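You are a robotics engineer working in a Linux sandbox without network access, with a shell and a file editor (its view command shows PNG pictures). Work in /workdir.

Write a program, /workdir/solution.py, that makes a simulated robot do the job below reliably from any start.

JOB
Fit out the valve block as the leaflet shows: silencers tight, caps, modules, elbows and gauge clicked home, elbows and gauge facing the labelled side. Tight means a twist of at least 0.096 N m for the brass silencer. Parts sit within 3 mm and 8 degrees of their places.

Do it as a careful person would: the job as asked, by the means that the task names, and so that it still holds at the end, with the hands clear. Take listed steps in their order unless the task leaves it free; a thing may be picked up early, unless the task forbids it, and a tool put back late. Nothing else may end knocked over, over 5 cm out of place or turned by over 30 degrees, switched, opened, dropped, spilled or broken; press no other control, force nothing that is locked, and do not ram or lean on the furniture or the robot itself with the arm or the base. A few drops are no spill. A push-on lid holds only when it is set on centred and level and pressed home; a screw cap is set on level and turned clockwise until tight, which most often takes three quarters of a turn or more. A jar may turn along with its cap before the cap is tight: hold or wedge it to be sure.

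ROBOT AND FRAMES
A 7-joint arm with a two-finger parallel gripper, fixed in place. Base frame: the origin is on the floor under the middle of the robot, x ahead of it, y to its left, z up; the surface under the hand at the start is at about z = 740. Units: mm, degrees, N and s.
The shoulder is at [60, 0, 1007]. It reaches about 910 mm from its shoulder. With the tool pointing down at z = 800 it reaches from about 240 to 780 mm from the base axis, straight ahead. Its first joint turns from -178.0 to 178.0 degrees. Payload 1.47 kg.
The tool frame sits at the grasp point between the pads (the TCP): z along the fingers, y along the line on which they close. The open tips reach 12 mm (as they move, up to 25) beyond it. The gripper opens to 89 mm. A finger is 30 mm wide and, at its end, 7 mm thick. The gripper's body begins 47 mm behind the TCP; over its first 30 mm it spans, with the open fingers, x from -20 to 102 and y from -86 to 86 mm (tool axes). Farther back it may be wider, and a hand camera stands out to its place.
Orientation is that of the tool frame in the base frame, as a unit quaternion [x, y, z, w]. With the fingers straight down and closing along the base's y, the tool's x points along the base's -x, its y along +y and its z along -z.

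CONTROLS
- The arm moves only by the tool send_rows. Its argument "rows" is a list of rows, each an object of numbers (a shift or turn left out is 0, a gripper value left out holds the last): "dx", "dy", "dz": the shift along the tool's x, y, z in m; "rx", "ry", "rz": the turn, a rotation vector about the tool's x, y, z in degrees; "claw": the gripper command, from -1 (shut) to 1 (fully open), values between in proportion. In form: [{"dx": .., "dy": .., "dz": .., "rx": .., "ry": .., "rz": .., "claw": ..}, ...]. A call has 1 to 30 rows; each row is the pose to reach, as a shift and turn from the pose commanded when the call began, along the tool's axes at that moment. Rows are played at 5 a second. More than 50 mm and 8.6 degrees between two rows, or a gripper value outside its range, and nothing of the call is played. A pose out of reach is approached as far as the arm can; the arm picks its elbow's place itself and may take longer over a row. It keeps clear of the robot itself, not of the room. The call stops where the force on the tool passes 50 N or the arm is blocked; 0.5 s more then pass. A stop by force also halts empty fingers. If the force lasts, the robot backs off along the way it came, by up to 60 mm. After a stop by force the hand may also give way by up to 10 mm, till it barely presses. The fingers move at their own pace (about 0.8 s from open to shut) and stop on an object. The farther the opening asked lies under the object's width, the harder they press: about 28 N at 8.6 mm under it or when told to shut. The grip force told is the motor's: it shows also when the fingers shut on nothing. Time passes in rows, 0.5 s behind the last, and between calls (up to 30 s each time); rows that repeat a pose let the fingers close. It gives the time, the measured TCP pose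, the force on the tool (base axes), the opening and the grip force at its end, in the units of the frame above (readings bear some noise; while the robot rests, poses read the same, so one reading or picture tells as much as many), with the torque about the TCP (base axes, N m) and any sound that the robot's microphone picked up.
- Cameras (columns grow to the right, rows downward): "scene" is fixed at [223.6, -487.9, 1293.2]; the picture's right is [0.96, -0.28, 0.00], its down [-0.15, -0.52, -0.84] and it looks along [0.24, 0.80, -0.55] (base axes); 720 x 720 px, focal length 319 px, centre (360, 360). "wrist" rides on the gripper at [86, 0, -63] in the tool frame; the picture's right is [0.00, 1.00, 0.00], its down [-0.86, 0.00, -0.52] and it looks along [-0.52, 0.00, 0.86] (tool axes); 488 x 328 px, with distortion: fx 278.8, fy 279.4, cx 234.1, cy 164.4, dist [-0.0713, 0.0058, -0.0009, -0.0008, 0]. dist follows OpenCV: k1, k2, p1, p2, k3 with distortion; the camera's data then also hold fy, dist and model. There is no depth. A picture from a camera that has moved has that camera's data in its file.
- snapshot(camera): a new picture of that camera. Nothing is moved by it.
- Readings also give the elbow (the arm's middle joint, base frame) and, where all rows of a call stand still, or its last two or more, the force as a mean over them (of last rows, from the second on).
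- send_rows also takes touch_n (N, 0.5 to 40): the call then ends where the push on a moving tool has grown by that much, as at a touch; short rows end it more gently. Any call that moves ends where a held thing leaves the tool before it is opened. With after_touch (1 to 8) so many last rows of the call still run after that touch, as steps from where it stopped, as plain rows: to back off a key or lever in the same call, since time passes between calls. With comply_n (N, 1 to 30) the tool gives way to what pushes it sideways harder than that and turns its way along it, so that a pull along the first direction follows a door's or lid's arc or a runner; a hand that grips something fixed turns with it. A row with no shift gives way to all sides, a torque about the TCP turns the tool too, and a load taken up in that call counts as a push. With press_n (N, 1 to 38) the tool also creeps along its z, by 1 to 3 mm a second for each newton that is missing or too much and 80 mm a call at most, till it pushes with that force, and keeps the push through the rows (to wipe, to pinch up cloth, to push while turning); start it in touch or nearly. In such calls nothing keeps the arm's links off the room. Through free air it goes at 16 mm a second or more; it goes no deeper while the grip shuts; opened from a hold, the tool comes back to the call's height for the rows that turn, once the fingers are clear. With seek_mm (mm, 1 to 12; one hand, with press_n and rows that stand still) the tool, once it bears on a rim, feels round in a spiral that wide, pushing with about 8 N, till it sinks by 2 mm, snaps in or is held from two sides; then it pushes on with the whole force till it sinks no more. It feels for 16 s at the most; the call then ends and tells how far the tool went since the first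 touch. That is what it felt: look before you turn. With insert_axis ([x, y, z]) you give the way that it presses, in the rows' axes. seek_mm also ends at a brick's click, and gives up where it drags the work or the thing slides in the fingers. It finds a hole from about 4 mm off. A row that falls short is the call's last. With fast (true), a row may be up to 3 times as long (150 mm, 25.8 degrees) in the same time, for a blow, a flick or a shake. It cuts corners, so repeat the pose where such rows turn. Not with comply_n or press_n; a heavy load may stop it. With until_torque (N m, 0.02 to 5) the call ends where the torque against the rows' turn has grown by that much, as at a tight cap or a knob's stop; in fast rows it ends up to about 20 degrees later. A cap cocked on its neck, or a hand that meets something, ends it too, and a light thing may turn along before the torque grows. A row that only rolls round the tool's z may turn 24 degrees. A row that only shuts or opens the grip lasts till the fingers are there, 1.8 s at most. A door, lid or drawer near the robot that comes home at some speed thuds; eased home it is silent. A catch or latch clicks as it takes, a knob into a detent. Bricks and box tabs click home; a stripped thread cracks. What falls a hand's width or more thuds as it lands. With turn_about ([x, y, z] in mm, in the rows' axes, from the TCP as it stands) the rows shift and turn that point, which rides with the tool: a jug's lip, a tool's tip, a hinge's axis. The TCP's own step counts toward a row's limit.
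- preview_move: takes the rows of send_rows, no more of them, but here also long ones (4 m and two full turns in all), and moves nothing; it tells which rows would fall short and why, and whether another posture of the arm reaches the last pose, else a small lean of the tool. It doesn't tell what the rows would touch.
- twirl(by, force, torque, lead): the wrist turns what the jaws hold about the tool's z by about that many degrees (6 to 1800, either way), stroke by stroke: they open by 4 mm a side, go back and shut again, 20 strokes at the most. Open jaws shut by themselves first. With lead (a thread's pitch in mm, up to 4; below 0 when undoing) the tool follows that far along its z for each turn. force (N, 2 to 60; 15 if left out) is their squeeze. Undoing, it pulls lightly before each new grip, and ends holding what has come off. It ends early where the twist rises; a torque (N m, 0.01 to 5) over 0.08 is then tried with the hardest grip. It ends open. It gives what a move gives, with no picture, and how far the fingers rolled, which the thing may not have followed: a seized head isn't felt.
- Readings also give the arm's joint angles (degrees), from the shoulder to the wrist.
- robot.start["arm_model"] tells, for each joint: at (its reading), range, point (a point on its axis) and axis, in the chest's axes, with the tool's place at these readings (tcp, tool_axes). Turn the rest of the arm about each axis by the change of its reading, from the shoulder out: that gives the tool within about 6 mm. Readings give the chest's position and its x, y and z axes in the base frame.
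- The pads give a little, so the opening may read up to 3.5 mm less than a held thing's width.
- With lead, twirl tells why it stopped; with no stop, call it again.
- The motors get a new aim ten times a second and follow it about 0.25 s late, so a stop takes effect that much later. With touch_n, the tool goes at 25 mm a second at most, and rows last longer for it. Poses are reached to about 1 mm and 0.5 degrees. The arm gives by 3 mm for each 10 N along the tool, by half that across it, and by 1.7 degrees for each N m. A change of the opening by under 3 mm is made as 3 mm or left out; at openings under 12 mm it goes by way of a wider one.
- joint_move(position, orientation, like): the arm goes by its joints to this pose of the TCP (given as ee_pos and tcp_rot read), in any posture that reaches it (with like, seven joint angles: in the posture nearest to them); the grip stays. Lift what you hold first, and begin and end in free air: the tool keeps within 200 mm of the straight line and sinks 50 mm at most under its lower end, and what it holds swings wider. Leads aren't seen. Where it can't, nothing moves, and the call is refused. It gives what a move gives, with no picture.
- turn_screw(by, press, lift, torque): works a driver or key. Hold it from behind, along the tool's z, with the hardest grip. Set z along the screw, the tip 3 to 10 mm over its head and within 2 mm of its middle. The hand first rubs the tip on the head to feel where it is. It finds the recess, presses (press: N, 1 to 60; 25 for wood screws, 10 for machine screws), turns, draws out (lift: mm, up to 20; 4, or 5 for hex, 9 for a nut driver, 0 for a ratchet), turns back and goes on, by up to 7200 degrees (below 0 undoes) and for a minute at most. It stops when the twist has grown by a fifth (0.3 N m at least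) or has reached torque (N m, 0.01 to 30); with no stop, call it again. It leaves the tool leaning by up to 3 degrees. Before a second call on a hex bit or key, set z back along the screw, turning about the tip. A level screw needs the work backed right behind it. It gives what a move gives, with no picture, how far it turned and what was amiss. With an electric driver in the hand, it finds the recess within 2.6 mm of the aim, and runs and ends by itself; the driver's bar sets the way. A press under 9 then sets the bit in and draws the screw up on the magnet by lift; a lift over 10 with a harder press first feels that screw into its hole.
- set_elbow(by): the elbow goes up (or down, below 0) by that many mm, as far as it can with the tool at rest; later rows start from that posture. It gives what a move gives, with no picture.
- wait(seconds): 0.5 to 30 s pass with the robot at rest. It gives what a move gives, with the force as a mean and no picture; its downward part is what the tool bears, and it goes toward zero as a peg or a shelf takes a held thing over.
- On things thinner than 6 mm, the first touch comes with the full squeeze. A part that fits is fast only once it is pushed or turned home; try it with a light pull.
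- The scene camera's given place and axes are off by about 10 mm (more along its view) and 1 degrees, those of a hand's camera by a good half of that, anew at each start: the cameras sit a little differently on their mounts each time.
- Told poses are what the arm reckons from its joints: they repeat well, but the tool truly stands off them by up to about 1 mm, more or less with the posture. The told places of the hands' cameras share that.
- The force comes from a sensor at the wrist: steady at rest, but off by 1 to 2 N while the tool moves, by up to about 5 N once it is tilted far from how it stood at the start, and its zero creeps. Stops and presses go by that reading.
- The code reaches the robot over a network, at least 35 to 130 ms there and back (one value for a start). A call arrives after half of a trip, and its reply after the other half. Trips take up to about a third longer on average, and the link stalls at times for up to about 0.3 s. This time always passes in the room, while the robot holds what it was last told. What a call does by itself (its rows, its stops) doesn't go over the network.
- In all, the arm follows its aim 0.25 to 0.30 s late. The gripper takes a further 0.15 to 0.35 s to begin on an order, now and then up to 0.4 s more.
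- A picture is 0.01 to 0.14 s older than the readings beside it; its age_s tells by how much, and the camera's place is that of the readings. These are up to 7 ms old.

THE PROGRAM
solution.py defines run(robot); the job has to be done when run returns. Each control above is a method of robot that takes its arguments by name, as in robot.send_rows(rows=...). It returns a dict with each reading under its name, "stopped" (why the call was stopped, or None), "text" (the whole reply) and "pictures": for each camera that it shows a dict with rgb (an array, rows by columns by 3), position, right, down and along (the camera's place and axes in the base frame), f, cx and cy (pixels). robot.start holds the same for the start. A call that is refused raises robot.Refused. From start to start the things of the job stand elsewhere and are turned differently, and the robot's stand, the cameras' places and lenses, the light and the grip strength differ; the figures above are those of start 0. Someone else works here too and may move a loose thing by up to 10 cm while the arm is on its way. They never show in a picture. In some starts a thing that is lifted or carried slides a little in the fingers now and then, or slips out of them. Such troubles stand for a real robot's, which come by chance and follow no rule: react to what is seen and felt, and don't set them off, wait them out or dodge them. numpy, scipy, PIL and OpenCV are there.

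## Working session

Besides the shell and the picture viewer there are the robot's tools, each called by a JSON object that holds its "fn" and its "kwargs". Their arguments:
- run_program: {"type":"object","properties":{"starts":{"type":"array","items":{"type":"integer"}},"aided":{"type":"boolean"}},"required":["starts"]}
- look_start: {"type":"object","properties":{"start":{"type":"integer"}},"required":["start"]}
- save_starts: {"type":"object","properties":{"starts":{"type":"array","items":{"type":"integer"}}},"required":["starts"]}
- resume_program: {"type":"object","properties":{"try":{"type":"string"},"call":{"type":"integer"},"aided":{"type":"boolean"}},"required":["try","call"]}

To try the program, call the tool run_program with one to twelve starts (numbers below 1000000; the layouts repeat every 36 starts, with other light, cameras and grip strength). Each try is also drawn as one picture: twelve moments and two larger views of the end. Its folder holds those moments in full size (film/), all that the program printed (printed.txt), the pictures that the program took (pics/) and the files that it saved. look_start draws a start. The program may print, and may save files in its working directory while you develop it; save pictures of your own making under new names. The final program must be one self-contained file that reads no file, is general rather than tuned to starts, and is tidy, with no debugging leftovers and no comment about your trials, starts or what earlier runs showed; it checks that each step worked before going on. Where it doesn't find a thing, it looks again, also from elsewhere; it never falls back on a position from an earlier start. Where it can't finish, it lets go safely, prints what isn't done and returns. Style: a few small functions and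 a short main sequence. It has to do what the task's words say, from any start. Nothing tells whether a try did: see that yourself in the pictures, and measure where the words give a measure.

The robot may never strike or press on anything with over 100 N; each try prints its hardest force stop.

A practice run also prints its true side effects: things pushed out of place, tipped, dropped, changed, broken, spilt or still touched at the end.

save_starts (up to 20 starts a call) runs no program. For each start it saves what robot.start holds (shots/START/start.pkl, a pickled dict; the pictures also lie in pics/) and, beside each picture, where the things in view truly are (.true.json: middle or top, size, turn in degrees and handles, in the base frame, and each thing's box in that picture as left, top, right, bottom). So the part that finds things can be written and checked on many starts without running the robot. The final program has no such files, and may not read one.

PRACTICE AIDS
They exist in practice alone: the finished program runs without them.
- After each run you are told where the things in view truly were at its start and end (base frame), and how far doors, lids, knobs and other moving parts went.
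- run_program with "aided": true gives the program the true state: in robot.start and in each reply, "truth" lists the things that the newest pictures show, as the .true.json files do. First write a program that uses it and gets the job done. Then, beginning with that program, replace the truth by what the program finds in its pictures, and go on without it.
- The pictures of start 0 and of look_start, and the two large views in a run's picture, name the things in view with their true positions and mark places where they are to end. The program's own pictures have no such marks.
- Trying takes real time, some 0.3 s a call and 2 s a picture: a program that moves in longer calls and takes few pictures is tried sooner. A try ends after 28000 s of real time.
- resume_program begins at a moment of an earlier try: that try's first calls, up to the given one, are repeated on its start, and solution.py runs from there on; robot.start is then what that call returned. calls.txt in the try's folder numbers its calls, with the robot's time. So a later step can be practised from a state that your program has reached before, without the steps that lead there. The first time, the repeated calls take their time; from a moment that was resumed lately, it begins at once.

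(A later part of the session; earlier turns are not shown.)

```bash
cd /workdir && cat src/b_things.py src/c_vision.py
```

```text
# ---------------------------------------------------------------- the things of the job
# The block's frame: origin in the middle of its top, x to the right, y away from the labelled side.
# A part's frame: origin under its axis, z up and y to the back when it is fitted.

TABLE = 740
STATIONS = (-78, -26, 26, 78)
BLOCK_HEIGHT = 35
PORTS = [(x, -37, 4.6) for x in STATIONS] + [(-138, -30, 5.2), (138, -30, 5.2), (134, 32, 4.6)]
STEMS = [("", lathe([(5, 0), (5, 43.3), (3.8, 44.5)], at=(x, 34, 0), sides=12)) for x in STATIONS]
RIMS = [("", rod(r, 0, 0.1, at=(x, y, 0))) for x, y, r in PORTS]
PORT_RIMS = Shape(*RIMS)
BLOCK_TOP = Shape(("", box(-160, 160, -55, 55, -0.2, 0)), *STEMS, *RIMS, spacing=4)
BLOCK = Shape(("", box(-160, 160, -55, 55, -35, 0)), ("", box(-177, 177, -61, 61, -35, -29)),
              ("", box(-129, -89, 55, 96, -35, -10)), ("", box(-96, 96, -6, 48, 0, 3)), *STEMS, spacing=20)
SLOPE = turn(X, -27)                # of the leaflet, which stands on the table and leans back
LEAFLET = Shape(("", apply(SLOPE, box(-210, 210, 0, 1, 0, 297))), spacing=6)
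LEAFLET_PRINT = apply(SLOPE, box(-215, 215, 0, 1, 12, 302))
LEAFLET_STAND = Shape(("", np.vstack([LEAFLET.corners, LEAFLET.corners * (1, 1, 0)])), spacing=50)
LEAFLET_STEPS = [box(-214, 214, 0.46 * z - 2, 200, 0, z + 10) for z in range(0, 270, 10)]


class Pinch:
    """A way to take a part: the middle between the pads, their closing line and the patch that they may bear on."""

    def __init__(self, middle, closing, width, along, length, breadth, sure=True):
        self.frame = pose(middle, np.transpose([np.cross(closing, along), closing, along]))
        self.patch = grid(np.linspace(-0.5, 0.5, 3) * breadth, [0], np.linspace(-0.5, 0.5, 9) * length)
        self.width, self.sure = width, sure       # sure: the part doesn't turn as the fingers close


def round_pinches(height, width, length):
    return [Pinch((0, 0, height), turn(Z, yaw)[:3, 0], width, Z, length, 0) for yaw in range(0, 180, 15)]


@dataclass(eq=False)
class Kind:
    name: str
    shape: Shape
    colour: str                 # by which it is spotted
    ups: list                   # how it can rest; the usual way first
    symmetry: int               # in how many turns about its z it looks the same
    seats: list                 # its places, in the block's frame
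    pinches: list
    outline: float              # the share of its edges that shows in a picture, at the least
    stroke: float               # how high over its seat it is when it meets the port, the stem or the pin
    perch: float                # and when it has gone in as far as it does without force
    girth: float = np.inf       # how far from its axis it bears on the table, at the most

    def __post_init__(self):
        self.rests = [self.resting(up) for up in self.ups]
        self.mark = self.shape.faces[self.shape.colours == self.colour, 0].mean(0)

    def bottom(self, T):
        """The height of the surface on which the part would rest in this pose."""
        corners = self.shape.corners.copy()
        corners[:, :2] /= np.maximum(np.linalg.norm(corners[:, :2], axis=1, keepdims=True) / self.girth, 1)
        return apply(T, corners)[:, 2].min()

    def resting(self, up):
        """The pose in which the part rests on z = 0, over the origin, with this direction of it pointing up."""
        up = unit(np.array(up, float))
        across = unit(np.cross(up, X if abs(up[0]) < 0.5 else Y))
        T = pose(axes=np.array([across, np.cross(up, across), up]))
        return pose((*-apply(T, self.shape.centre)[:2], -self.bottom(T))) @ T

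    def tipped(self, now, up, share):
        """The pose on z = 0 this far on the way from one direction up to another; None if it wouldn't fall on from there."""
        axis, angle = unit(np.cross(now, up)), np.degrees(np.arccos(now @ up))
        before, past, there = (self.resting(apply(turn(axis, share * angle - back), now)) for back in (12, 11, 0))
        return there if share == 1 or apply(past, self.shape.centre)[2] < apply(before, self.shape.centre)[2] else None

    def rest_at(self, T):
        """The number of the way of resting that is nearest to the pose, and the part's axis that points up in it."""
        ups = [(number, turn(Z, angle)[:3, :3] @ rest[2, :3]) for number, rest in enumerate(self.rests)
               for angle in range(0, 360, 360 // self.symmetry)]
        return max(ups, key=lambda up: T[2, :3] @ up[1])

    def fits(self, agreement):
        return agreement.colour > 0.6 and agreement.outline > self.outline

    def may_fit(self, agreement):
        """Allows for glare, and for a part that is mostly hidden."""
        return agreement.visible < 0.5 or (agreement.colour > 0.2 and agreement.outline > 0.85 * self.outline)


SILENCER = Kind(
    "silencer",
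    Shape(("gold", lathe([(3.6, 0), (4.4, 1), (4.4, 8)])), ("gold", rod(10.4, 8, 17, sides=6)),
          ("gold", lathe([(8.3, 17), (7.4, 36.5), (6, 38)]))),
    "gold", [(1, 0, -0.05), (0, 1, -0.05), -Z], 6, [(-138, -30, -8), (138, -30, -8)],
    round_pinches(28, 16.4, 18), outline=0.42, stroke=8, perch=4.5, girth=8.7)
COIL = Kind(
    "coil",
    Shape(("black", box(-14, 14, -15, 15, 0, 34)), ("black", box(-14, 14, -45, -15, 0, 8.3)),
          ("gold", lathe([(4.8, 8.3), (4.8, 16), (3.8, 17)], at=(0, -32, 0))),
          ("black", rod(5.5, -0.1, 34.1)), ("", box(-11, 11, -15.1, -15, 21, 31))),
    "black", [Z, X, -X, -Y, -Z, (0, 0.65, -0.76)], 1, [(x, 34, 1) for x in STATIONS],
    [Pinch((0, -2, 21), X, 28, Z, 22, 22), Pinch((0, 0, 27), Y, 30, Z, 12, 22), Pinch((0, 0, 17), Z, 34, Y, 24, 22)],
    outline=0.52, stroke=43.5, perch=0)
CAP = Kind(
    "cap",
    Shape(("red", rod(8.8, 0, 14)), ("", rod(5.3, -0.1, 0))),
    "red", [Z, X, -Z], 36, [(x, 34, 35) for x in STATIONS],
    round_pinches(8, 17.5, 10), outline=0.52, stroke=9.5, perch=5)
MODULE = Kind(
    "module",
    Shape(("gold", box(-10, 10, -10, 10, 0, 8.5)), ("gold", box(-10, 10, -10, 10, 8.5, 25)),
          ("", rod(5.4, -0.1, 0)), ("", rod(2.5, 25, 26))),
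    "gold", [Y, Z, -Z], 4, [(x, 2, 10) for x in STATIONS],
    [Pinch((0, 0, 15), X, 20, Z, 18, 16), Pinch((0, 0, 15), Y, 20, Z, 18, 16)], outline=0.45, stroke=9, perch=5)
ELBOW = Kind(
    "elbow",
    Shape(("grey", lathe([(3, 0), (4, 1), (4, 11.4)])), ("grey", lathe([(7, 11.4), (7, 33), (4.7, 36)])),
          ("grey", rod(5.9, -18, 0, at=(0, 0, 27.5), axis="y")),
          ("blue", rod(6.7, -20.7, -18, at=(0, 0, 27.5), axis="y"))),
    "blue", [X, -X, -Z], 1, [(x, -37, -11.4) for x in STATIONS],
    [Pinch((0, -6.85, 27.5), Y, 27.7, Z, 12, 0), Pinch((0, 0, 24), X, 14, Z, 17, 0)], outline=0.36, stroke=11.4, perch=3.5)
GAUGE = Kind(
    "gauge",
    Shape(("black", rod(20, -10, 10, at=(0, 0, 41), axis="y", sides=32)), ("gold", rod(7, 11.4, 22)),
          ("gold", lathe([(3, 0), (4, 1), (4, 11.4)])), ("white", rod(18, -10.4, -10, at=(0, 0, 41), axis="y", sides=32))),
    "black", [Y, -Y, (0.91, 0, 0.41), (-0.91, 0, 0.41)], 1, [(134, 32, -11.4)],
    [Pinch((0, 0, 41), X, 40, Y, 18, 0), Pinch((0, 0, 41), Y, 20, Z, 26, 26)], outline=0.5, stroke=11.4, perch=3.5)
KINDS = (SILENCER, COIL, CAP, MODULE, ELBOW, GAUGE)
PLUGS = (SILENCER, ELBOW, GAUGE)        # these can stand in their ports, but not on the table


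def tip_reach(opening):
    """How far the fingertips stand beyond the TCP."""
    return np.sqrt(52.9 ** 2 - ((opening - 20) / 2) ** 2) - 27.4


def finger_boxes(opening):
    """Both fingers, as boxes in the tool's frame."""
    tip, y = tip_reach(opening), opening / 2
    boxes = [box(-15.5, 15.5, y, y + 7, tip - 42, tip), box(-8, 8, y, y + 13, tip - 42, tip - 11),
             box(-14, 14, y, y + 17, tip - 75, tip - 42), box(-7, 7, y, 53 + 0.72 * y, tip - 80, tip - 52)]
    return [points * (1, side, 1) for points in boxes for side in (1, -1)]


HAND_BOXES = [box(-25, 25, -52, 52, -77, -47), box(-37, 37, -52, 52, -160, -77), box(-57, -30, -22, 22, -120, -80),
              box(66, 97, -19, 19, -103, -60), box(97, 109, -19, 19, -103, -68), box(37, 66, -12, 12, -130, -85),
              box(-42, 42, -42, 42, -220, -160)]


def skin(corners, spacing):
    """Points all over a box."""
    low, high = corners.min(0), corners.max(0)
    points = grid(*(np.linspace(a, b, int((b - a) / spacing) + 2) for a, b in zip(low, high)))
    return points[((points == low) | (points == high)).any(1)]


@cache
def finger_points(opening):
    return np.vstack([skin(corners, 4) for corners in finger_boxes(opening)[:4]])


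@cache
def finger_tips(opening):
    """Points on the lower edges of the pads and of their backs."""
    tip, y = tip_reach(opening), opening / 2
    pads = [(x, y + out, tip) for x in np.linspace(-15.5, 15.5, 5) for out in (0, 7)]
    points = np.array(pads + [(x, y + 7, tip - 20) for x in (-15.5, 15.5)] + [(x, y + 13, tip - 11) for x in (-8, 0, 8)])
    return np.vstack([points, points * (1, -1, 1)])


@cache
def hand_points(opening):
    return np.vstack([finger_points(opening)] + [skin(corners, 9) for corners in finger_boxes(opening)[4:] + HAND_BOXES])


# ---------------------------------------------------------------- pictures

COLOURS = ("", "red", "gold", "black", "blue", "grey", "white")
COLOUR_WEIGHTS = np.array([0, 1, 1, 1, 4, 0.4, 0.5])
SLOPES = 8
CANVAS = (540, 360)


def ramp(value, zero, one):
    return np.clip((value - zero) / (one - zero), 0, 1)


def opened(mask, size):
    return cv2.morphologyEx(mask, cv2.MORPH_OPEN, np.ones((size, size)))


def closed(mask, size):
    return cv2.morphologyEx(mask, cv2.MORPH_CLOSE, np.ones((size, size)))


def colour_maps(light):
    """How well each pixel shows each of COLOURS; light is 1 on the bare table."""
    r, g, b = light.transpose(2, 0, 1)
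    redder, yellower, bluer = (r - g) / (r + g + 0.2), (g - b) / (g + b + 0.2), (b - r) / (b + r + 0.2)
    blue = ramp(bluer, 0.1, 0.24)
    gold = ramp(np.minimum(1.6 * yellower, -bluer), 0.07, 0.2)
    grey = ramp(bluer, 0.005, 0.04) * ramp(bluer, 0.26, 0.18) * ramp(light.max(2), 0.35, 0.5)
    return [0 * r, ramp(redder - np.maximum(yellower, 0) / 2, 0.12, 0.3), gold,
            ramp(light.max(2), 0.6, 0.44) * (1 - gold), blue, grey, ramp(light.min(2), 0.42, 0.6)]


def edge_maps(tone):
    """How well each pixel shows an edge whose normal has each of SLOPES directions."""
    du, dv = (cv2.Sobel(tone, cv2.CV_32F, *order, scale=1 / 8) for order in ((1, 0), (0, 1)))
    uu, uv, vv = (du * du).sum(2), (du * dv).sum(2), (dv * dv).sum(2)
    maps = []
    for angle in np.arange(SLOPES) * 2 * np.pi / SLOPES:
        excess = np.sqrt(np.maximum((uu - vv) * float(np.cos(angle)) + 2 * uv * float(np.sin(angle)), 0))
        maps.append(excess / (excess + 0.03))
    return maps


class Picture:
    """A picture of the wrist camera, without distortion, with maps of its colours and edges."""

    def __init__(self, shot, tool, opening, mount):
        self.told = pose(shot["position"], np.transpose([shot["right"], shot["down"], shot["along"]]))
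        self.tool, self.camera = tool, self.told @ mount
        lens = np.array([[shot["f"], 0, shot["cx"]], [0, shot["fy"], shot["cy"]], [0, 0, 1]])
        self.lens = lens + [[0, 0, 20], [0, 0, 14], [0, 0, 0]]
        u, v = cv2.initUndistortRectifyMap(lens, np.array(shot["dist"], float), None, self.lens, CANVAS, cv2.CV_32F)
        self.rgb = cv2.remap(shot["rgb"], u, v, cv2.INTER_CUBIC, borderMode=cv2.BORDER_REPLICATE)
        rows, columns = shot["rgb"].shape[:2]
        boxes = [apply(tool, points) for points in finger_boxes(opening)]
        fingers = self.mask(boxes[:4] + [np.vstack(boxes[side::2]) for side in (4, 5)], 3)
        self.valid = (u > 1) & (v > 1) & (u < columns - 2) & (v < rows - 2) & ~fingers
        self.valid[[0, -1]] = self.valid[:, [0, -1]] = False
        light = cv2.GaussianBlur(self.rgb.astype(np.float32), (0, 0), 0.7)
        light /= self._white(light[self.valid][::7])
        self.tone = np.sqrt(light + 0.06)
        self.maps = np.dstack(colour_maps(light) + edge_maps(self.tone))
        self.maps[~self.valid] = 0.45

    @staticmethod
    def _white(pixels):
        """The colour of the table: the usual one among the pixels without much colour."""
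        plain = (np.ptp(pixels, axis=1) < 0.25 * pixels.max(1)) & (pixels.max(1) > 55)
        return np.median(pixels[plain] if plain.any() else pixels, axis=0)

    @property
    def eye(self):
        return self.camera[:3, 3]

    def project(self, points):
        seen = apply(inv(self.camera), points) @ self.lens.T
        return np.clip(seen[..., :2] / np.maximum(seen[..., 2:], 1), -5000, 5000)

    def onto(self, pixel, height):
        """The point at this height that the pixel shows."""
        ray = self.camera[:3, :3] @ np.linalg.solve(self.lens, np.r_[pixel, 1])
        return self.eye + ray * (height - self.eye[2]) / min(ray[2], -1e-3)

    def scale(self, point):
        """Pixels per mm at the point."""
        return self.lens[0, 0] / max(apply(inv(self.camera), point)[2], 1)

    def shows(self, pixels):
        u, v = np.clip(np.rint(pixels).astype(int), 0, np.subtract(CANVAS, 1)).T
        return self.valid[v, u]

    def mask(self, solids, margin):
        """The pixels that these convex solids cover."""
        covered = np.zeros(CANVAS[::-1], np.uint8)
        for points in solids:
            if apply(inv(self.camera), points)[:, 2].max() > 0:
                cv2.fillConvexPoly(covered, cv2.convexHull(np.rint(self.project(points)).astype(np.int32)), 1)
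        return cv2.dilate(covered, np.ones((2 * margin + 1,) * 2)) > 0

    def plan_view(self, image, frame, size):
        """The image as it lies on a plane, of which frame takes a cell (column, row, 0) to the base frame."""
        warp = self.lens @ (inv(self.camera) @ frame)[:3, [0, 1, 3]]
        return cv2.warpPerspective(image, warp, (size, size), flags=cv2.INTER_LINEAR | cv2.WARP_INVERSE_MAP)


# ---------------------------------------------------------------- shapes in pictures

def cues(picture, shape, T):
    """What the shape at T should look like: rows of point, index of a map and weight in mm squared."""
    eye = apply(inv(T), picture.eye)
    spots, colours, facing = shape.seen_faces(eye)
    points, stretch = shape.seen_edges(eye)
    along = picture.project(apply(T, points + stretch)) - picture.project(apply(T, points))
    slope = np.rint(np.arctan2(along[:, 0], -along[:, 1]) / np.pi * SLOPES).astype(int) % SLOPES
    index = np.array([COLOURS.index(colour) for colour in colours], int)
    length = np.linalg.norm(along, axis=1) / picture.scale(apply(T, shape.centre))
    return (apply(T, np.vstack([spots, points])), np.r_[index, len(COLOURS) + slope],
            np.r_[facing * COLOUR_WEIGHTS[index] * shape.spot_area, 8 * length])


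@dataclass
class Match:
    """How a shape at a pose agrees with a picture."""
    evidence: float             # grows with all that agrees, shrinks with all that doesn't
    colour: float               # these three are shares, from 0 to 1
    outline: float
    visible: float


def hidden(points, eye, cover):
    """Which of the points are hidden from the eye by one of the covering (shape, pose) pairs."""
    return np.any([shape.hides(apply(inv(T), points), apply(inv(T), eye)) for shape, T in cover], axis=0)


def match(picture, shape, T, cover=()):
    """Compares the shape at T with the picture, where nothing covers it."""
    points, index, weights = cues(picture, shape, T)
    pixels = picture.project(points)
    seen = picture.shows(pixels) & ~hidden(points, picture.eye, cover)
    u, v = np.rint(pixels[seen]).astype(int).T
    values, edge, used = picture.maps[v, u, index[seen]], index[seen] >= len(COLOURS), weights[seen]
    colour, outline = ((values * used)[part].sum() / (used[part].sum() + 1e-6) for part in (~edge, edge))
    return Match((values - 0.45) @ used, colour, outline, used.sum() / (weights.sum() + 1e-6))


def slid(picture, shape, T, reach, steps_each_way=7):
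    """The best level shift of T within reach (mm), as evidence and pose."""
    points, index, weights = cues(picture, shape, T)
    middle = apply(T, shape.centre)
    span = int(reach * picture.scale(middle)) + 1
    steps = np.arange(-span, span + 1, max(1, span // steps_each_way))
    du, dv = (shifts.reshape(-1, 1) for shifts in np.meshgrid(steps, steps))
    u, v = np.rint(picture.project(points)).astype(int).T
    values = picture.maps[np.clip(v + dv, 0, CANVAS[1] - 1), np.clip(u + du, 0, CANVAS[0] - 1), index]
    evidence = (values - 0.45) @ weights
    best = evidence.argmax()
    moved = picture.onto(picture.project(middle) + (du[best, 0], dv[best, 0]), middle[2])
    return evidence[best], pose(moved - middle) @ T


def edge_pairs(picture, shape, T, reach):
    """Pairs the shape's edges with the picture's, within reach (pixels): points, pixels, normals, weights."""
    points, stretch = shape.seen_edges(apply(inv(T), picture.eye))
    pixels = picture.project(apply(T, points))
    along = picture.project(apply(T, points + stretch)) - pixels
    normals = unit(along) @ [[0, 1], [-1, 0]]
    steps = np.arange(-reach - 0.5, reach + 0.6, 0.25)
    lines = np.float32(np.vstack([pixels[:, None] + normals[:, None] * steps[:, None], np.zeros((1, len(steps), 2))]))
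    tones = cv2.remap(picture.tone, lines[..., 0], lines[..., 1], cv2.INTER_CUBIC)[:-1]
    contrast, steps = np.linalg.norm(tones[:, 4:] - tones[:, :-4], axis=2), steps[2:-2]
    best = (contrast * np.exp(-(steps / reach) ** 2)).argmax(1)
    peak = contrast[np.arange(len(best)), best]
    found = pixels + normals * steps[best, None]
    good = (peak > 0.02) & (best > 0) & (best < len(steps) - 1) & picture.shows(found) & picture.shows(pixels)
    weights = np.linalg.norm(along, axis=1) * np.minimum(peak / 0.1, 1)
    return points[good], found[good], normals[good], weights[good]


def misses(picture, T, pairs):
    """By how many pixels each paired edge point of a shape at T misses its edge."""
    points, pixels, normals, _ = pairs
    return ((picture.project(apply(T, points)) - pixels) * normals).sum(1)


def solve(errors, start, spread, weights, softness):
    """The parameters, known to about spread around 0, that make the errors small; outliers count little."""
    x = np.array(start, float)
    for _ in range(3):
        now = errors(x)
        slopes = np.array([errors(x + 0.01 * step) - now for step in np.eye(len(x))]).T / 0.01
        trust = slopes.T * weights / (1 + (now / softness) ** 2) / 4
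        x -= np.linalg.solve(trust @ slopes + np.diag(spread ** -2.0), trust @ now + x / spread ** 2)
    return x


LEVEL = np.array([20, 20, 0.01, 0.01, 0.01, 20])
FREE = np.array([20, 20, 3, 3, 3, 20])


def fitted(pictures, shape, T, spread=LEVEL, reaches=(4, 3, 2, 2)):
    """T, moved so that the shape's edges lie on the pictures' edges; spread tells how free each axis is."""
    moved, x = partial(nudged_about, T, shape.centre), np.zeros(6)
    for reach in reaches:
        pairs = [edge_pairs(picture, shape, moved(x), reach) for picture in pictures]
        x = solve(lambda x: np.concatenate([misses(p, moved(x), q) for p, q in zip(pictures, pairs)]),
                  x, spread, np.concatenate([q[3] for q in pairs]), reach / 4)
    return moved(x)


def guesses(picture, kind, point, pixel, ground, count=3):
    """The likeliest poses of a part of this kind that has this point of it near the pixel."""
    found, on_tip = [], [np.eye(4)] * (kind in PLUGS)       # a plug stands so where it leans on something
    for number, rest in enumerate(kind.rests + on_tip):
        full_turn = 360 // kind.symmetry if abs(rest[2, 2]) == 1 else 360
        for yaw in range(0, full_turn, 12):
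            T = turn(Z, yaw) @ rest
            spot = apply(T, point)
            T = pose(picture.onto(pixel, ground + spot[2]) - spot) @ T
            evidence, T = slid(picture, kind.shape, T, 0.45 * kind.shape.radius)
            found.append((evidence * (0.85 if number else 1), T, number, yaw))
    found.sort(key=lambda guess: -guess[0])
    chosen = []
    for guess in found:
        if all(guess[2] != other[2] or 30 < abs(guess[3] - other[3]) < 330 for other in chosen):
            chosen.append(guess)
    return [guess[1] for guess in chosen[:count]]


def leanings(pictures, shape, poses, count=4):
    """The likeliest poses of a shape that lies about so, but higher or propped up on one side."""
    tilts = [np.zeros(3)] + [angle * turn(Z, yaw)[:3, 0] for angle in (14, 28) for yaw in range(0, 360, 45)]
    found = []
    for T, tilt in itertools.product(poses, tilts):
        T = nudged_about(T, shape.centre, np.r_[0, 0, 3, tilt])
        evidence, places = zip(*(slid(picture, shape, T, 9) for picture in pictures))
        sights = [unit(apply(place, shape.centre) - picture.eye) for picture, place in zip(pictures, places)]
        across = [np.eye(3) - np.outer(sight, sight) for sight in sights]
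        eyes = np.concatenate([plane @ picture.eye for plane, picture in zip(across, pictures)])
        crossing = np.linalg.lstsq(np.vstack(across), eyes, rcond=None)[0]
        found.append((sum(evidence), pose(crossing - apply(T, shape.centre)) @ T))
    return [T for _, T in sorted(found, key=lambda guess: -guess[0])[:count]]


def edge_field(shape, yaw, cell, half):
    """The shape's level edges as seen from above, as cosine and sine of twice their normals' angles."""
    points, stretch = shape.seen_edges(1e5 * Z)
    points, stretch = points[points[:, 2] < 1], stretch[points[:, 2] < 1]
    columns, rows = (np.rint(apply(turn(Z, yaw), points)[:, :2] / cell).astype(int) + half).T
    angles = 2 * (np.arctan2(stretch[:, 0], -stretch[:, 1]) + np.radians(yaw))
    field = np.zeros((2 * half + 1, 2 * half + 1, 2), np.float32)
    np.add.at(field, (rows, columns), np.c_[np.cos(angles), np.sin(angles)] * np.linalg.norm(stretch, axis=1)[:, None])
    return field


def block_peak(picture, height):
    """Where the block's top, were it at this height, agrees best with the picture: agreement and pose."""
    cell, size, half = 2, 450, 88
    frame = pose(picture.onto(picture.lens[:2, 2], height) - (cell * size / 2, cell * size / 2, 0), cell * np.eye(3))
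    angles = np.arange(SLOPES) * 2 * np.pi / SLOPES
    field = np.dstack(edge_maps(picture.plan_view(picture.tone, frame, size))) @ np.c_[np.cos(angles), np.sin(angles)]
    field[picture.plan_view(np.float32(picture.valid), frame, size) < 0.99] = 0
    field = cv2.GaussianBlur(np.float32(field), (0, 0), 0.8)
    peaks = []
    for yaw in np.arange(-180, 30, 1.5):
        pattern = edge_field(BLOCK_TOP, yaw, cell, half) + 5 * edge_field(PORT_RIMS, yaw, cell, half)
        _, value, _, where = cv2.minMaxLoc(cv2.matchTemplate(field, pattern, cv2.TM_CCORR))
        peaks.append((value, pose(apply(frame, np.r_[np.add(where, half), 0])) @ turn(Z, yaw)))
    return max(peaks, key=lambda peak: peak[0])


def sighting(picture, guess):
    """The picture, the block's pose in it and its paired edges; None where its ports don't show near the guess."""
    T = fitted([picture], BLOCK_TOP, guess, np.array([20, 20, 10, 2, 2, 5]), (5, 4, 3, 2, 2))
    ports = match(picture, PORT_RIMS, T)
    return (picture, T, edge_pairs(picture, BLOCK_TOP, T, 2)) if ports.outline > 0.66 and ports.visible > 0.4 else None


def spot_block(picture):
    """Searches the whole picture for the block."""
    peaks = [block_peak(picture, TABLE + BLOCK_HEIGHT + error) for error in (-20, -10, 0, 10, 20)]
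    return sighting(picture, max(peaks, key=lambda peak: peak[0])[1])


def calibrated(sightings):
    """The camera's mount and the block's pose that explain all sightings."""
    pictures, poses, pairs = zip(*sightings)
    level = pose((*poses[0][:2, 3], TABLE + BLOCK_HEIGHT)) @ turn(Z, heading(poses[0][:3, 0]))

    def errors(x):
        for picture in pictures:
            picture.camera = picture.told @ nudged(np.eye(4), x[:6])
        return np.concatenate([misses(p, nudged(level, x[6:]), q) for p, q in zip(pictures, pairs)])

    x, spread = np.zeros(12), np.array([4, 4, 8, 0.4, 0.4, 0.4, 50, 50, 1, 0.01, 0.01, 5])
    for softness in (20, 3, 0.7):
        x = solve(errors, x, spread, np.concatenate([q[3] for q in pairs]), softness)
    return nudged(np.eye(4), x[:6]), nudged(level, x[6:])


def spot_leaflet(picture, block):
    """The leaflet's pose behind the block, or None where it doesn't show."""
    tried = [block @ pose((x, y, -BLOCK_HEIGHT)) @ turn(Z, yaw)
             for x in (-120, -40, 40, 120) for y in (190, 260) for yaw in np.arange(-21, 22, 1.5)]
    found = sorted((slid(picture, LEAFLET, T, 45, 15) for T in tried), key=lambda guess: -guess[0])
    T = max((fitted([picture], LEAFLET, T) for _, T in found[:12]), key=lambda T: match(picture, LEAFLET, T).evidence)
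    return T if match(picture, LEAFLET, T).outline > 0.55 else None


def paper_step(picture, leaflet):
    """How much brighter it is just inside the leaflet's foot and sides than just outside them."""
    rim = np.vstack([grid(np.linspace(-200, 200, 40), [0], [0]), grid((-210, 210), [0], np.linspace(10, 200, 20))])
    inward = np.repeat([Z, X, -X], (40, 20, 20), axis=0)
    inside, outside = (picture.project(apply(leaflet @ SLOPE, rim + by * inward)) for by in (3.5, -3.5))
    shown = picture.shows(inside) & picture.shows(outside)
    inner, outer = (picture.tone[tuple(np.rint(pixels[shown]).astype(int).T[::-1])].mean(1) for pixels in (inside, outside))
    return np.clip(inner - outer, -0.08, 0.08).sum()


def refitted_leaflet(pictures, guess):
    """The leaflet's pose by the paper's own edge, not by the frame that is printed on it."""
    tried = [fitted(pictures, LEAFLET, guess @ pose((x, y, 0))) for x in range(-18, 19, 6) for y in range(-18, 19, 6)]
    steps = np.array([sum(paper_step(picture, T) for picture in pictures) for T in tried])
    return max(itertools.compress(tried, steps >= steps.max() - 0.2 * abs(steps.max())),
               key=lambda T: sum(match(picture, LEAFLET, T).evidence for picture in pictures))
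```

```bash
cd /workdir && cat tmp/k12.py; cat tmp/o1.txt; cat build.sh
```

```text
import sys
exec(open('/workdir/dev.py').read())
ALL=PLUGS
n=ch=0
for run in sys.argv[1:]:
    w,L=workerat(run,20); B=w.bench
    for i in range(len(L)-2):
        r=L[i]
        if 'inspect' in r['where'][-3:] and 'inspect' in L[i+1]['where'][-3:] and 'inspect' not in L[i-1]['where'][-3:]:
            B.parts=[Part(KN[q[0]],q[1],q[3],q[2]) for q in r['parts']]; B.board=np.unpackbits(np.frombuffer(__import__('zlib').decompress(r['board']),np.uint8)).reshape(B.board.shape)>0
            ps=[pic(r),pic(L[i+1])]
            part=min(B.loose(),key=lambda q:sum(np.linalg.norm(p.project(q.centre)-p.lens[:2,2]) for p in ps))
            if part.kind is CAP: continue
            B.forget(part); res=[]
            for PLUGS in ((),ALL): res.append(recognised(B,part,ps))
            a,b=res; n+=1
            if a.kind is not b.kind or np.linalg.norm(a.centre-b.centre)>1 or a.pose[:3,2]@b.pose[:3,2]<0.99:
                ch+=1; print(run,i,a.kind.name,b.kind.name,a.centre,b.centre,a.pose[2,:3],b.pose[2,:3],'%.0f %.0f'%(evidence(B,a,ps),evidence(B,b,ps)),flush=True)
    del L
print(n,'inspected',ch,'changed')
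019_start37 88 gauge gauge [625.78 335.69 750.47] [610.63 329.21 759.25] [ 0.72 -0.34  0.61] [ 0.28 -0.4   0.88] -266 -349
#!/bin/bash
# usage: build.sh [extra files]; concatenates the pieces
cd /workdir; cat src/[a-y]_*.py "$@" > solution.py; python -m py_compile solution.py
```

```bash
cd /workdir && cat src/e_bench.py src/f_worker.py
```

```text
# ---------------------------------------------------------------- what is known of the bench

MAP_SIZE = 2000
MAP = pose((-600, -1000, 0))        # takes a cell of a map to the base frame
BOARD_HEIGHT = 15
PATCH_AREAS = {"black": (300, 9000), "gold": (90, 3000), "red": (60, 2000), "blue": (6, 260)}


@dataclass(eq=False)
class Part:
    kind: Kind
    pose: np.ndarray
    sharpness: float = 0            # pixels per mm in the picture that its pose is from
    seated: bool = False
    trouble: int = 0                # how often it was tried in vain

    @property
    def centre(self):
        return apply(self.pose, self.kind.shape.centre)

    @property
    def solids(self):
        return [apply(self.pose, points) for points in self.kind.shape.solids]


class Relief:
    """The height of everything over the table, cell by cell, widened by a margin."""

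    def __init__(self, ground, solids, margin):
        self.heights = ground.copy()
        for points in solids:
            outline = cv2.convexHull(self.cells(points).astype(np.int32))
            column, row, width, depth = cv2.boundingRect(outline)
            patch = np.zeros((depth, width), np.float32)
            cv2.fillConvexPoly(patch, outline - (column, row), float(points[:, 2].max()))
            under = self.heights[row:row + depth, column:column + width]
            np.maximum(under, patch, out=under)
        self.heights = cv2.dilate(self.heights, np.ones((2 * margin + 1,) * 2))

    @staticmethod
    def cells(points):
        return np.clip(np.rint(points[..., :2] - MAP[:2, 3]).astype(int), 0, MAP_SIZE - 1)

    def at(self, points):
        cells = self.cells(points)
        return self.heights[cells[..., 1], cells[..., 0]]

    def clearance(self, points):
        """By how much the lowest of the points stands over what is under it."""
        return (points[..., 2] - self.at(points)).min(-1)


class Bench:
    """The block, the leaflet, the fitting board and the parts, as far as they were seen."""

    def __init__(self, shoulder):
        self.block = self.leaflet = None
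        self.column = rod(80, TABLE, shoulder[2] + 20, at=(*shoulder[:2], 0))
        self.board = np.zeros((MAP_SIZE, MAP_SIZE), bool)
        self.parts = []

    @property
    def table(self):
        return TABLE if self.block is None else self.block[2, 3] - BLOCK_HEIGHT

    def loose(self):
        return [part for part in self.parts if not part.seated]

    def forget(self, part):
        self.parts = [other for other in self.parts if other is not part]

    def fixtures(self):
        """Shape and pose of all that stays where it is."""
        things = [(BLOCK, self.block), (LEAFLET, self.leaflet)]
        return ([(shape, T) for shape, T in things if T is not None]
                + [(part.kind.shape, part.pose) for part in self.parts if part.seated])

    def relief(self, margin, without=None):
        if self.leaflet is None:        # it may stand anywhere
            return Relief(np.full(self.board.shape, TABLE + 270, np.float32), [self.column], margin)
        solids = [apply(self.block, points) for points in BLOCK.solids]
        solids += [points for part in self.parts if part is not without for points in part.solids]
        solids += [apply(self.leaflet, points) for points in LEAFLET_STEPS]
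        return Relief(np.float32(self.table + BOARD_HEIGHT * self.board), solids + [self.column], margin)

    def ground(self, picture, pixel):
        """The height of the surface on which a part that shows at this pixel rests."""
        x, y, _ = apply(inv(self.block), picture.onto(pixel, self.block[2, 3] + 10))
        if abs(x) < 160 and abs(y) < 55:
            return self.block[2, 3]
        column, row = Relief.cells(picture.onto(pixel, self.table + BOARD_HEIGHT + 10))
        return self.table + BOARD_HEIGHT * self.board[row, column]

    def in_work_area(self, point):
        x, y, _ = apply(inv(self.block), point)
        return abs(x) < 635 and -248 < y < 420

    def overlaps(self, part, others):
        """Whether the part reaches well into the block, the leaflet or one of the others."""
        inner = apply(part.pose, part.kind.shape.faces[:, 0] - 3 * part.kind.shape.faces[:, 1])
        things = [(BLOCK, self.block), (LEAFLET_STAND, self.leaflet)] + [(other.kind.shape, other.pose) for other in others]
        return any((shape.distance(apply(inv(T), inner)) < -0.8).mean() > 0.15 for shape, T in things
                   if np.linalg.norm(apply(T, shape.centre) - part.centre) < shape.radius + part.kind.shape.radius)

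    def cover(self, part):
        """What may hide the part."""
        near = [other for other in self.parts if other is not part and np.linalg.norm(other.centre - part.centre) < 90]
        return [(BLOCK, self.block)] + [(other.kind.shape, other.pose) for other in near]

    def hidden_share(self, part, eye):
        points = part.kind.shape.faces[:, 0]
        return hidden(apply(part.pose, points[::len(points) // 24]), eye, self.cover(part)).mean()

    def compare(self, picture, part):
        return match(picture, part.kind.shape, part.pose, self.cover(part))

    def take_in(self, picture, known=None):
        """Brings the board and the loose parts, but for a known one, up to date as far as the picture shows them."""
        self._note_board(picture)
        for part in self.loose():
            if part is not known:
                self._follow(picture, part)
        for colour, (least, most) in PATCH_AREAS.items():
            patches = np.uint8((picture.maps[..., COLOURS.index(colour)] > 0.5) & ~self._explained(picture))
            for pixel in self._middles(picture, opened(patches, 7) if colour == "black" else patches, least, most):
                self._identify(picture, pixel, [(kind, kind.mark) for kind in KINDS if kind.colour == colour], 0.8)

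    def rummage(self, picture, kind):
        """Tries a part of this kind on all that stands out and is not explained, whatever its colour."""
        odd = np.abs(np.log((picture.rgb + 10.0) / (cv2.medianBlur(picture.rgb, 75) + 10.0))).max(2) > 0.13
        patches = closed(np.uint8(odd & ~self._explained(picture)), 3)
        for pixel in self._middles(picture, opened(patches, 5), 70, 5000):
            self._identify(picture, pixel, [(kind, kind.shape.centre)], 0.45)

    def _note_board(self, picture):
        fixed = picture.mask([apply(T, points) for shape, T in self.fixtures() for points in shape.solids], 4)
        blue = np.uint8((picture.maps[..., COLOURS.index("blue")] > 0.6) & ~fixed)
        level = pose((0, 0, self.table + BOARD_HEIGHT)) @ MAP
        board = closed(opened(picture.plan_view(blue, level, MAP_SIZE), 17), 45)
        seen = picture.plan_view(np.uint8(picture.valid & ~fixed), level, MAP_SIZE)
        radius = int(1.3 * (picture.eye[2] - self.table))
        near = cv2.circle(np.zeros_like(seen), Relief.cells(picture.eye).tolist(), radius, 1, -1)
        self.board = np.where(cv2.erode(seen, np.ones((19, 19))) & near, board > 0, self.board)

    def _follow(self, picture, part):
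        """Refits a known part, or forgets it if it is no longer there."""
        sharpness, before = picture.scale(part.centre), self.compare(picture, part)
        if before.visible < 0.75 or sharpness < 0.7:
            return
        old = part.pose
        part.pose = fitted([picture], part.kind.shape, slid(picture, part.kind.shape, old, 4)[1])
        if not part.kind.fits(self.compare(picture, part)):
            self.forget(part)
        elif sharpness < 0.8 * part.sharpness and part.kind.fits(before):
            part.pose = old
        else:
            part.sharpness = sharpness

    def _explained(self, picture):
        """The pixels of all that is known, but for the block's top."""
        top = picture.mask([apply(self.block, box(-158, 158, -53, 53, 0, 0))], 0)
        block = picture.mask([apply(self.block, points) for points in BLOCK.solids], 2) & ~top
        parts = picture.mask([points for part in self.parts for points in part.solids], 4)
        return block | parts | picture.mask([apply(self.leaflet, LEAFLET_PRINT)], 0) | ~picture.valid

    def _middles(self, picture, patches, least, most):
        """The middles of the patches whose area, in mm squared, lies between these."""
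        _, _, sizes, middles = cv2.connectedComponentsWithStats(patches)
        for size, pixel in zip(sizes[1:, 4], middles[1:]):
            point = picture.onto(pixel, self.table + 10)
            sharpness = picture.scale(point)
            if sharpness > 0.55 and least < size / sharpness ** 2 < most and self.in_work_area(point):
                yield pixel

    def _identify(self, picture, pixel, suspects, visible):
        """Adds the part that best explains a patch, if enough of it shows; suspects are pairs of a kind and its point there."""
        ground = self.ground(picture, pixel)
        found = [Part(kind, fitted([picture], kind.shape, T)) for kind, point in suspects
                 for T in guesses(picture, kind, point, pixel, ground)]
        part = max((part for part in found if not self.overlaps(part, self.parts)), default=None,
                   key=lambda part: self.compare(picture, part).evidence * (0.85 if part.kind.rest_at(part.pose)[0] else 1))
        agreement = part and self.compare(picture, part)
        if part and part.kind.fits(agreement) and agreement.visible > visible:
            part.sharpness = picture.scale(part.centre)
            self.parts.append(part)


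# ---------------------------------------------------------------- moving about and looking

def camera_pose(point, bearing, slant, distance):
    """A camera that looks at the point, toward this bearing and this far off straight down."""
    axes = (turn(Z, bearing) @ turn(Y, 180 - slant) @ turn(Z, 90))[:3, :3]
    return pose(point - distance * axes[:, 2], axes)


class Worker:
    """The arm and its camera at the bench."""

    def __init__(self, robot):
        self.arm = Arm(robot)
        self.bench = Bench(self.arm.shoulder)
        self.mount = np.eye(4)
        self.first = Picture(robot.start["pictures"]["wrist"], self.arm.tool, self.arm.opening, self.mount)
        self.told_camera = inv(self.arm.tool) @ self.first.told
        self.held = self.hold = None        # the part in the hand, and its pose in the tool's frame
        self.taken_at = None                # the tool's pose where it took that part
        self.chance = np.random.default_rng(0)

    def photograph(self):
        shot = self.arm.robot.snapshot(camera="wrist")["pictures"]["wrist"]
        return Picture(shot, self.arm.tool, self.arm.opening, self.mount)

    def body(self):
        """Points on the hand and on what it holds, in the tool's frame."""
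        points = hand_points(round(self.arm.opening))
        return points if self.held is None else np.vstack([points, apply(self.hold, self.held.kind.shape.corners)])

    def raised(self, tool, relief):
        """The tool's pose, lifted until the hand is well clear of everything."""
        return pose(max(0, 25 - relief.clearance(apply(tool, self.body()))) * Z) @ tool

    def passes(self, corners, relief):
        """Whether the arm keeps clear of everything on the way through these postures."""
        body, needed = self.body()[::2], -np.inf
        for start, end in zip(corners, corners[1:]):
            for joints in np.linspace(start, end, int(np.abs(end - start).max() / 2.5) + 2):
                room = relief.clearance(np.vstack([apply(self.arm.forward(joints)[0], body), self.arm.link_points(joints)]))
                if room < needed:
                    return False
                needed = min(12, max(needed, room - 2))     # from a tight place, it may not get tighter
        return True

    def routes(self, goal):
        """Ways to a posture, as lists of postures: straight, then with the arm leant back or the hand lifted ever more."""
        arm, ends = self.arm, (self.arm.joints, goal)
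        yield ends
        for back, lift in ((4, 25), (8, 50), (15, 100), (25, 160), (40, 240)):
            yield [arm.joints, *(joints - back * np.eye(7)[1] for joints in ends), goal]
            lifted = [arm.posture(pose(lift * Z) @ arm.forward(joints)[0], joints) for joints in ends]
            yield [joints for joints in (arm.joints, *lifted, goal) if joints is not None]

    def travel(self, target):
        """Goes over everything to the target, or to where the hand is just clear above it."""
        arm, relief = self.arm, self.bench.relief(15, self.held)
        goal, rise = arm.posture(self.raised(target, relief)), self.raised(arm.aim, relief)
        if goal is None:
            raise Setback("the place is out of reach")
        if rise[2, 3] > arm.tool[2, 3] + 5:
            with suppress(Setback) if self.held is None else nullcontext():
                arm.glide(rise)
        route = next((route for route in self.routes(goal) if self.passes(route, relief)), None)
        if route is None:
            raise Setback("there is no free way")
        for joints in route[1:]:
            arm.swing(joints)

    def viewpoints(self, point, bearing, slant, distance, subject):
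        """Free and reachable poses of the tool; first those that come nearest to this view and leave the subject in sight."""
        relief, body, views = self.bench.relief(15, self.held), self.body(), []
        for swerve, tip, farther in itertools.product(range(-180, 180, 20), range(-60, 61, 10), (0, 40, 80, 140)):
            if -25 <= slant + tip <= 60:
                camera = camera_pose(point, bearing + swerve, slant + tip, distance + farther)
                cost = abs(swerve) / 2 + abs(tip) + farther / 2.5
                if subject:                 # better seen round what hides it than over that
                    cost += 150 * self.bench.hidden_share(subject, camera[:3, 3]) + abs(tip)
                views.append((cost, camera))
        for _, camera in sorted(views, key=lambda view: view[0]):
            tool = camera @ inv(self.told_camera @ self.mount)
            if relief.clearance(apply(tool, body)) > 25 and self.arm.posture(tool) is not None:
                yield tool

    def look(self, point, bearing, slant, distance, subject=None):
        """Takes a picture of the point, from as near as can be to this view."""
        for tool in itertools.islice(self.viewpoints(point, bearing, slant, distance, subject), 0, 12, 3):
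            try:
                self.travel(tool)
            except Setback:
                continue
            self.arm.call("wait", seconds=0.5)
            return self.photograph()
        raise Setback("no view of the place can be had")

    def look_by_block(self, place, swerve, slant, distance):
        """The same, with the place in the block's frame and the bearing counted from the block's back."""
        block = self.bench.block
        return self.look(apply(block, np.array(place)), heading(block[:3, 1]) + swerve, slant, distance)

    def bearing(self, point):
        return heading(point - self.arm.shoulder)


def high_views(worker):
    """Pictures from high over the bench, all round."""
    yield worker.first
    for radius, bearing in itertools.product((480, 620), (0, 35, -30, 60, -55)):
        point = apply(turn(Z, bearing), radius * X) + (*worker.arm.shoulder[:2], TABLE)
        with suppress(Setback):
            yield worker.look(point, bearing, 20, 450)


def find_block(worker):
    """Finds the block and the leaflet behind it from high above; gives the sighting of the block."""
    bench = worker.bench
    seen = next(filter(None, map(spot_block, high_views(worker))), None)
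    if seen is None:
        raise Setback("the block is nowhere to be seen")
    worker.mount, bench.block = calibrated([seen])
    for aside, swerve in ((0, 0), (-100, 20), (100, -20)):
        bench.leaflet = spot_leaflet(worker.look_by_block((aside, 130, 0), swerve, 30, 480), bench.block)
        if bench.leaflet is not None:
            return seen
    raise Setback("the leaflet is nowhere to be seen")


def calibrate(worker, first):
    """Views the block from several sides, to learn just where it and the leaflet are and how the camera sits."""
    bench, sightings = worker.bench, [first]
    views = ((0, 0, 0, 270), (0, 0, 50, 220), (-90, 20, 25, 190), (-60, 60, -10, 230), (-60, 110, 25, 230),
             (90, -20, 25, 190), (60, -60, -10, 230), (60, -110, 25, 230))
    for x, swerve, slant, distance in views:
        with suppress(Setback):
            picture = worker.look_by_block((x, -10, 0), swerve, slant, distance)
            sightings += filter(None, [sighting(picture, slid(picture, BLOCK_TOP, bench.block, 16, 14)[1])])
            worker.mount, bench.block = calibrated(sightings)
    if len(sightings) < 5:
        raise Setback("the block's ports show too poorly")
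    pictures = [picture for picture, _, _ in sightings]
    with suppress(Setback):
        pictures.append(worker.look_by_block((0, 130, 0), 0, 30, 480))
    bench.leaflet = refitted_leaflet(pictures, pose((bench.table - bench.leaflet[2, 3]) * Z) @ bench.leaflet)


def bench_views(worker, swerve, close=False):
    """Pictures of all of the bench; if asked, first close ones of the block from several sides."""
    views = [(x, 0, side, 25, 200) for x in (-110, 0, 110) for side in (-90, 0, 90)] if close else []
    views += [(x, y, 0, 10, 290) for row, y in enumerate((-200, -30, 140)) for x in (-450, -150, 150, 450)[::(-1) ** row]]
    for x, y, side, slant, distance in views:
        with suppress(Setback):
            yield worker.look_by_block((x, y, -BLOCK_HEIGHT), swerve + side, slant, distance)


def survey(worker, swerve=0, wanted=None):
    """Looks over all of the bench for loose parts, or until it has one of the wanted kind."""
    for picture in bench_views(worker, swerve):
        worker.bench.take_in(picture)
        if any(part.kind is wanted for part in worker.bench.loose()):
            return


def comb(worker, swerve, wanted):
    """Looks for a part that is partly hidden or doesn't show its colour."""
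    for picture in bench_views(worker, swerve, close=True):
        worker.bench.take_in(picture)
        worker.bench.rummage(picture, wanted)


def look_around(worker, point):
    for swerve in (-40, 40):
        worker.bench.take_in(worker.look(point, worker.bearing(point) + swerve, 20, 220))
```

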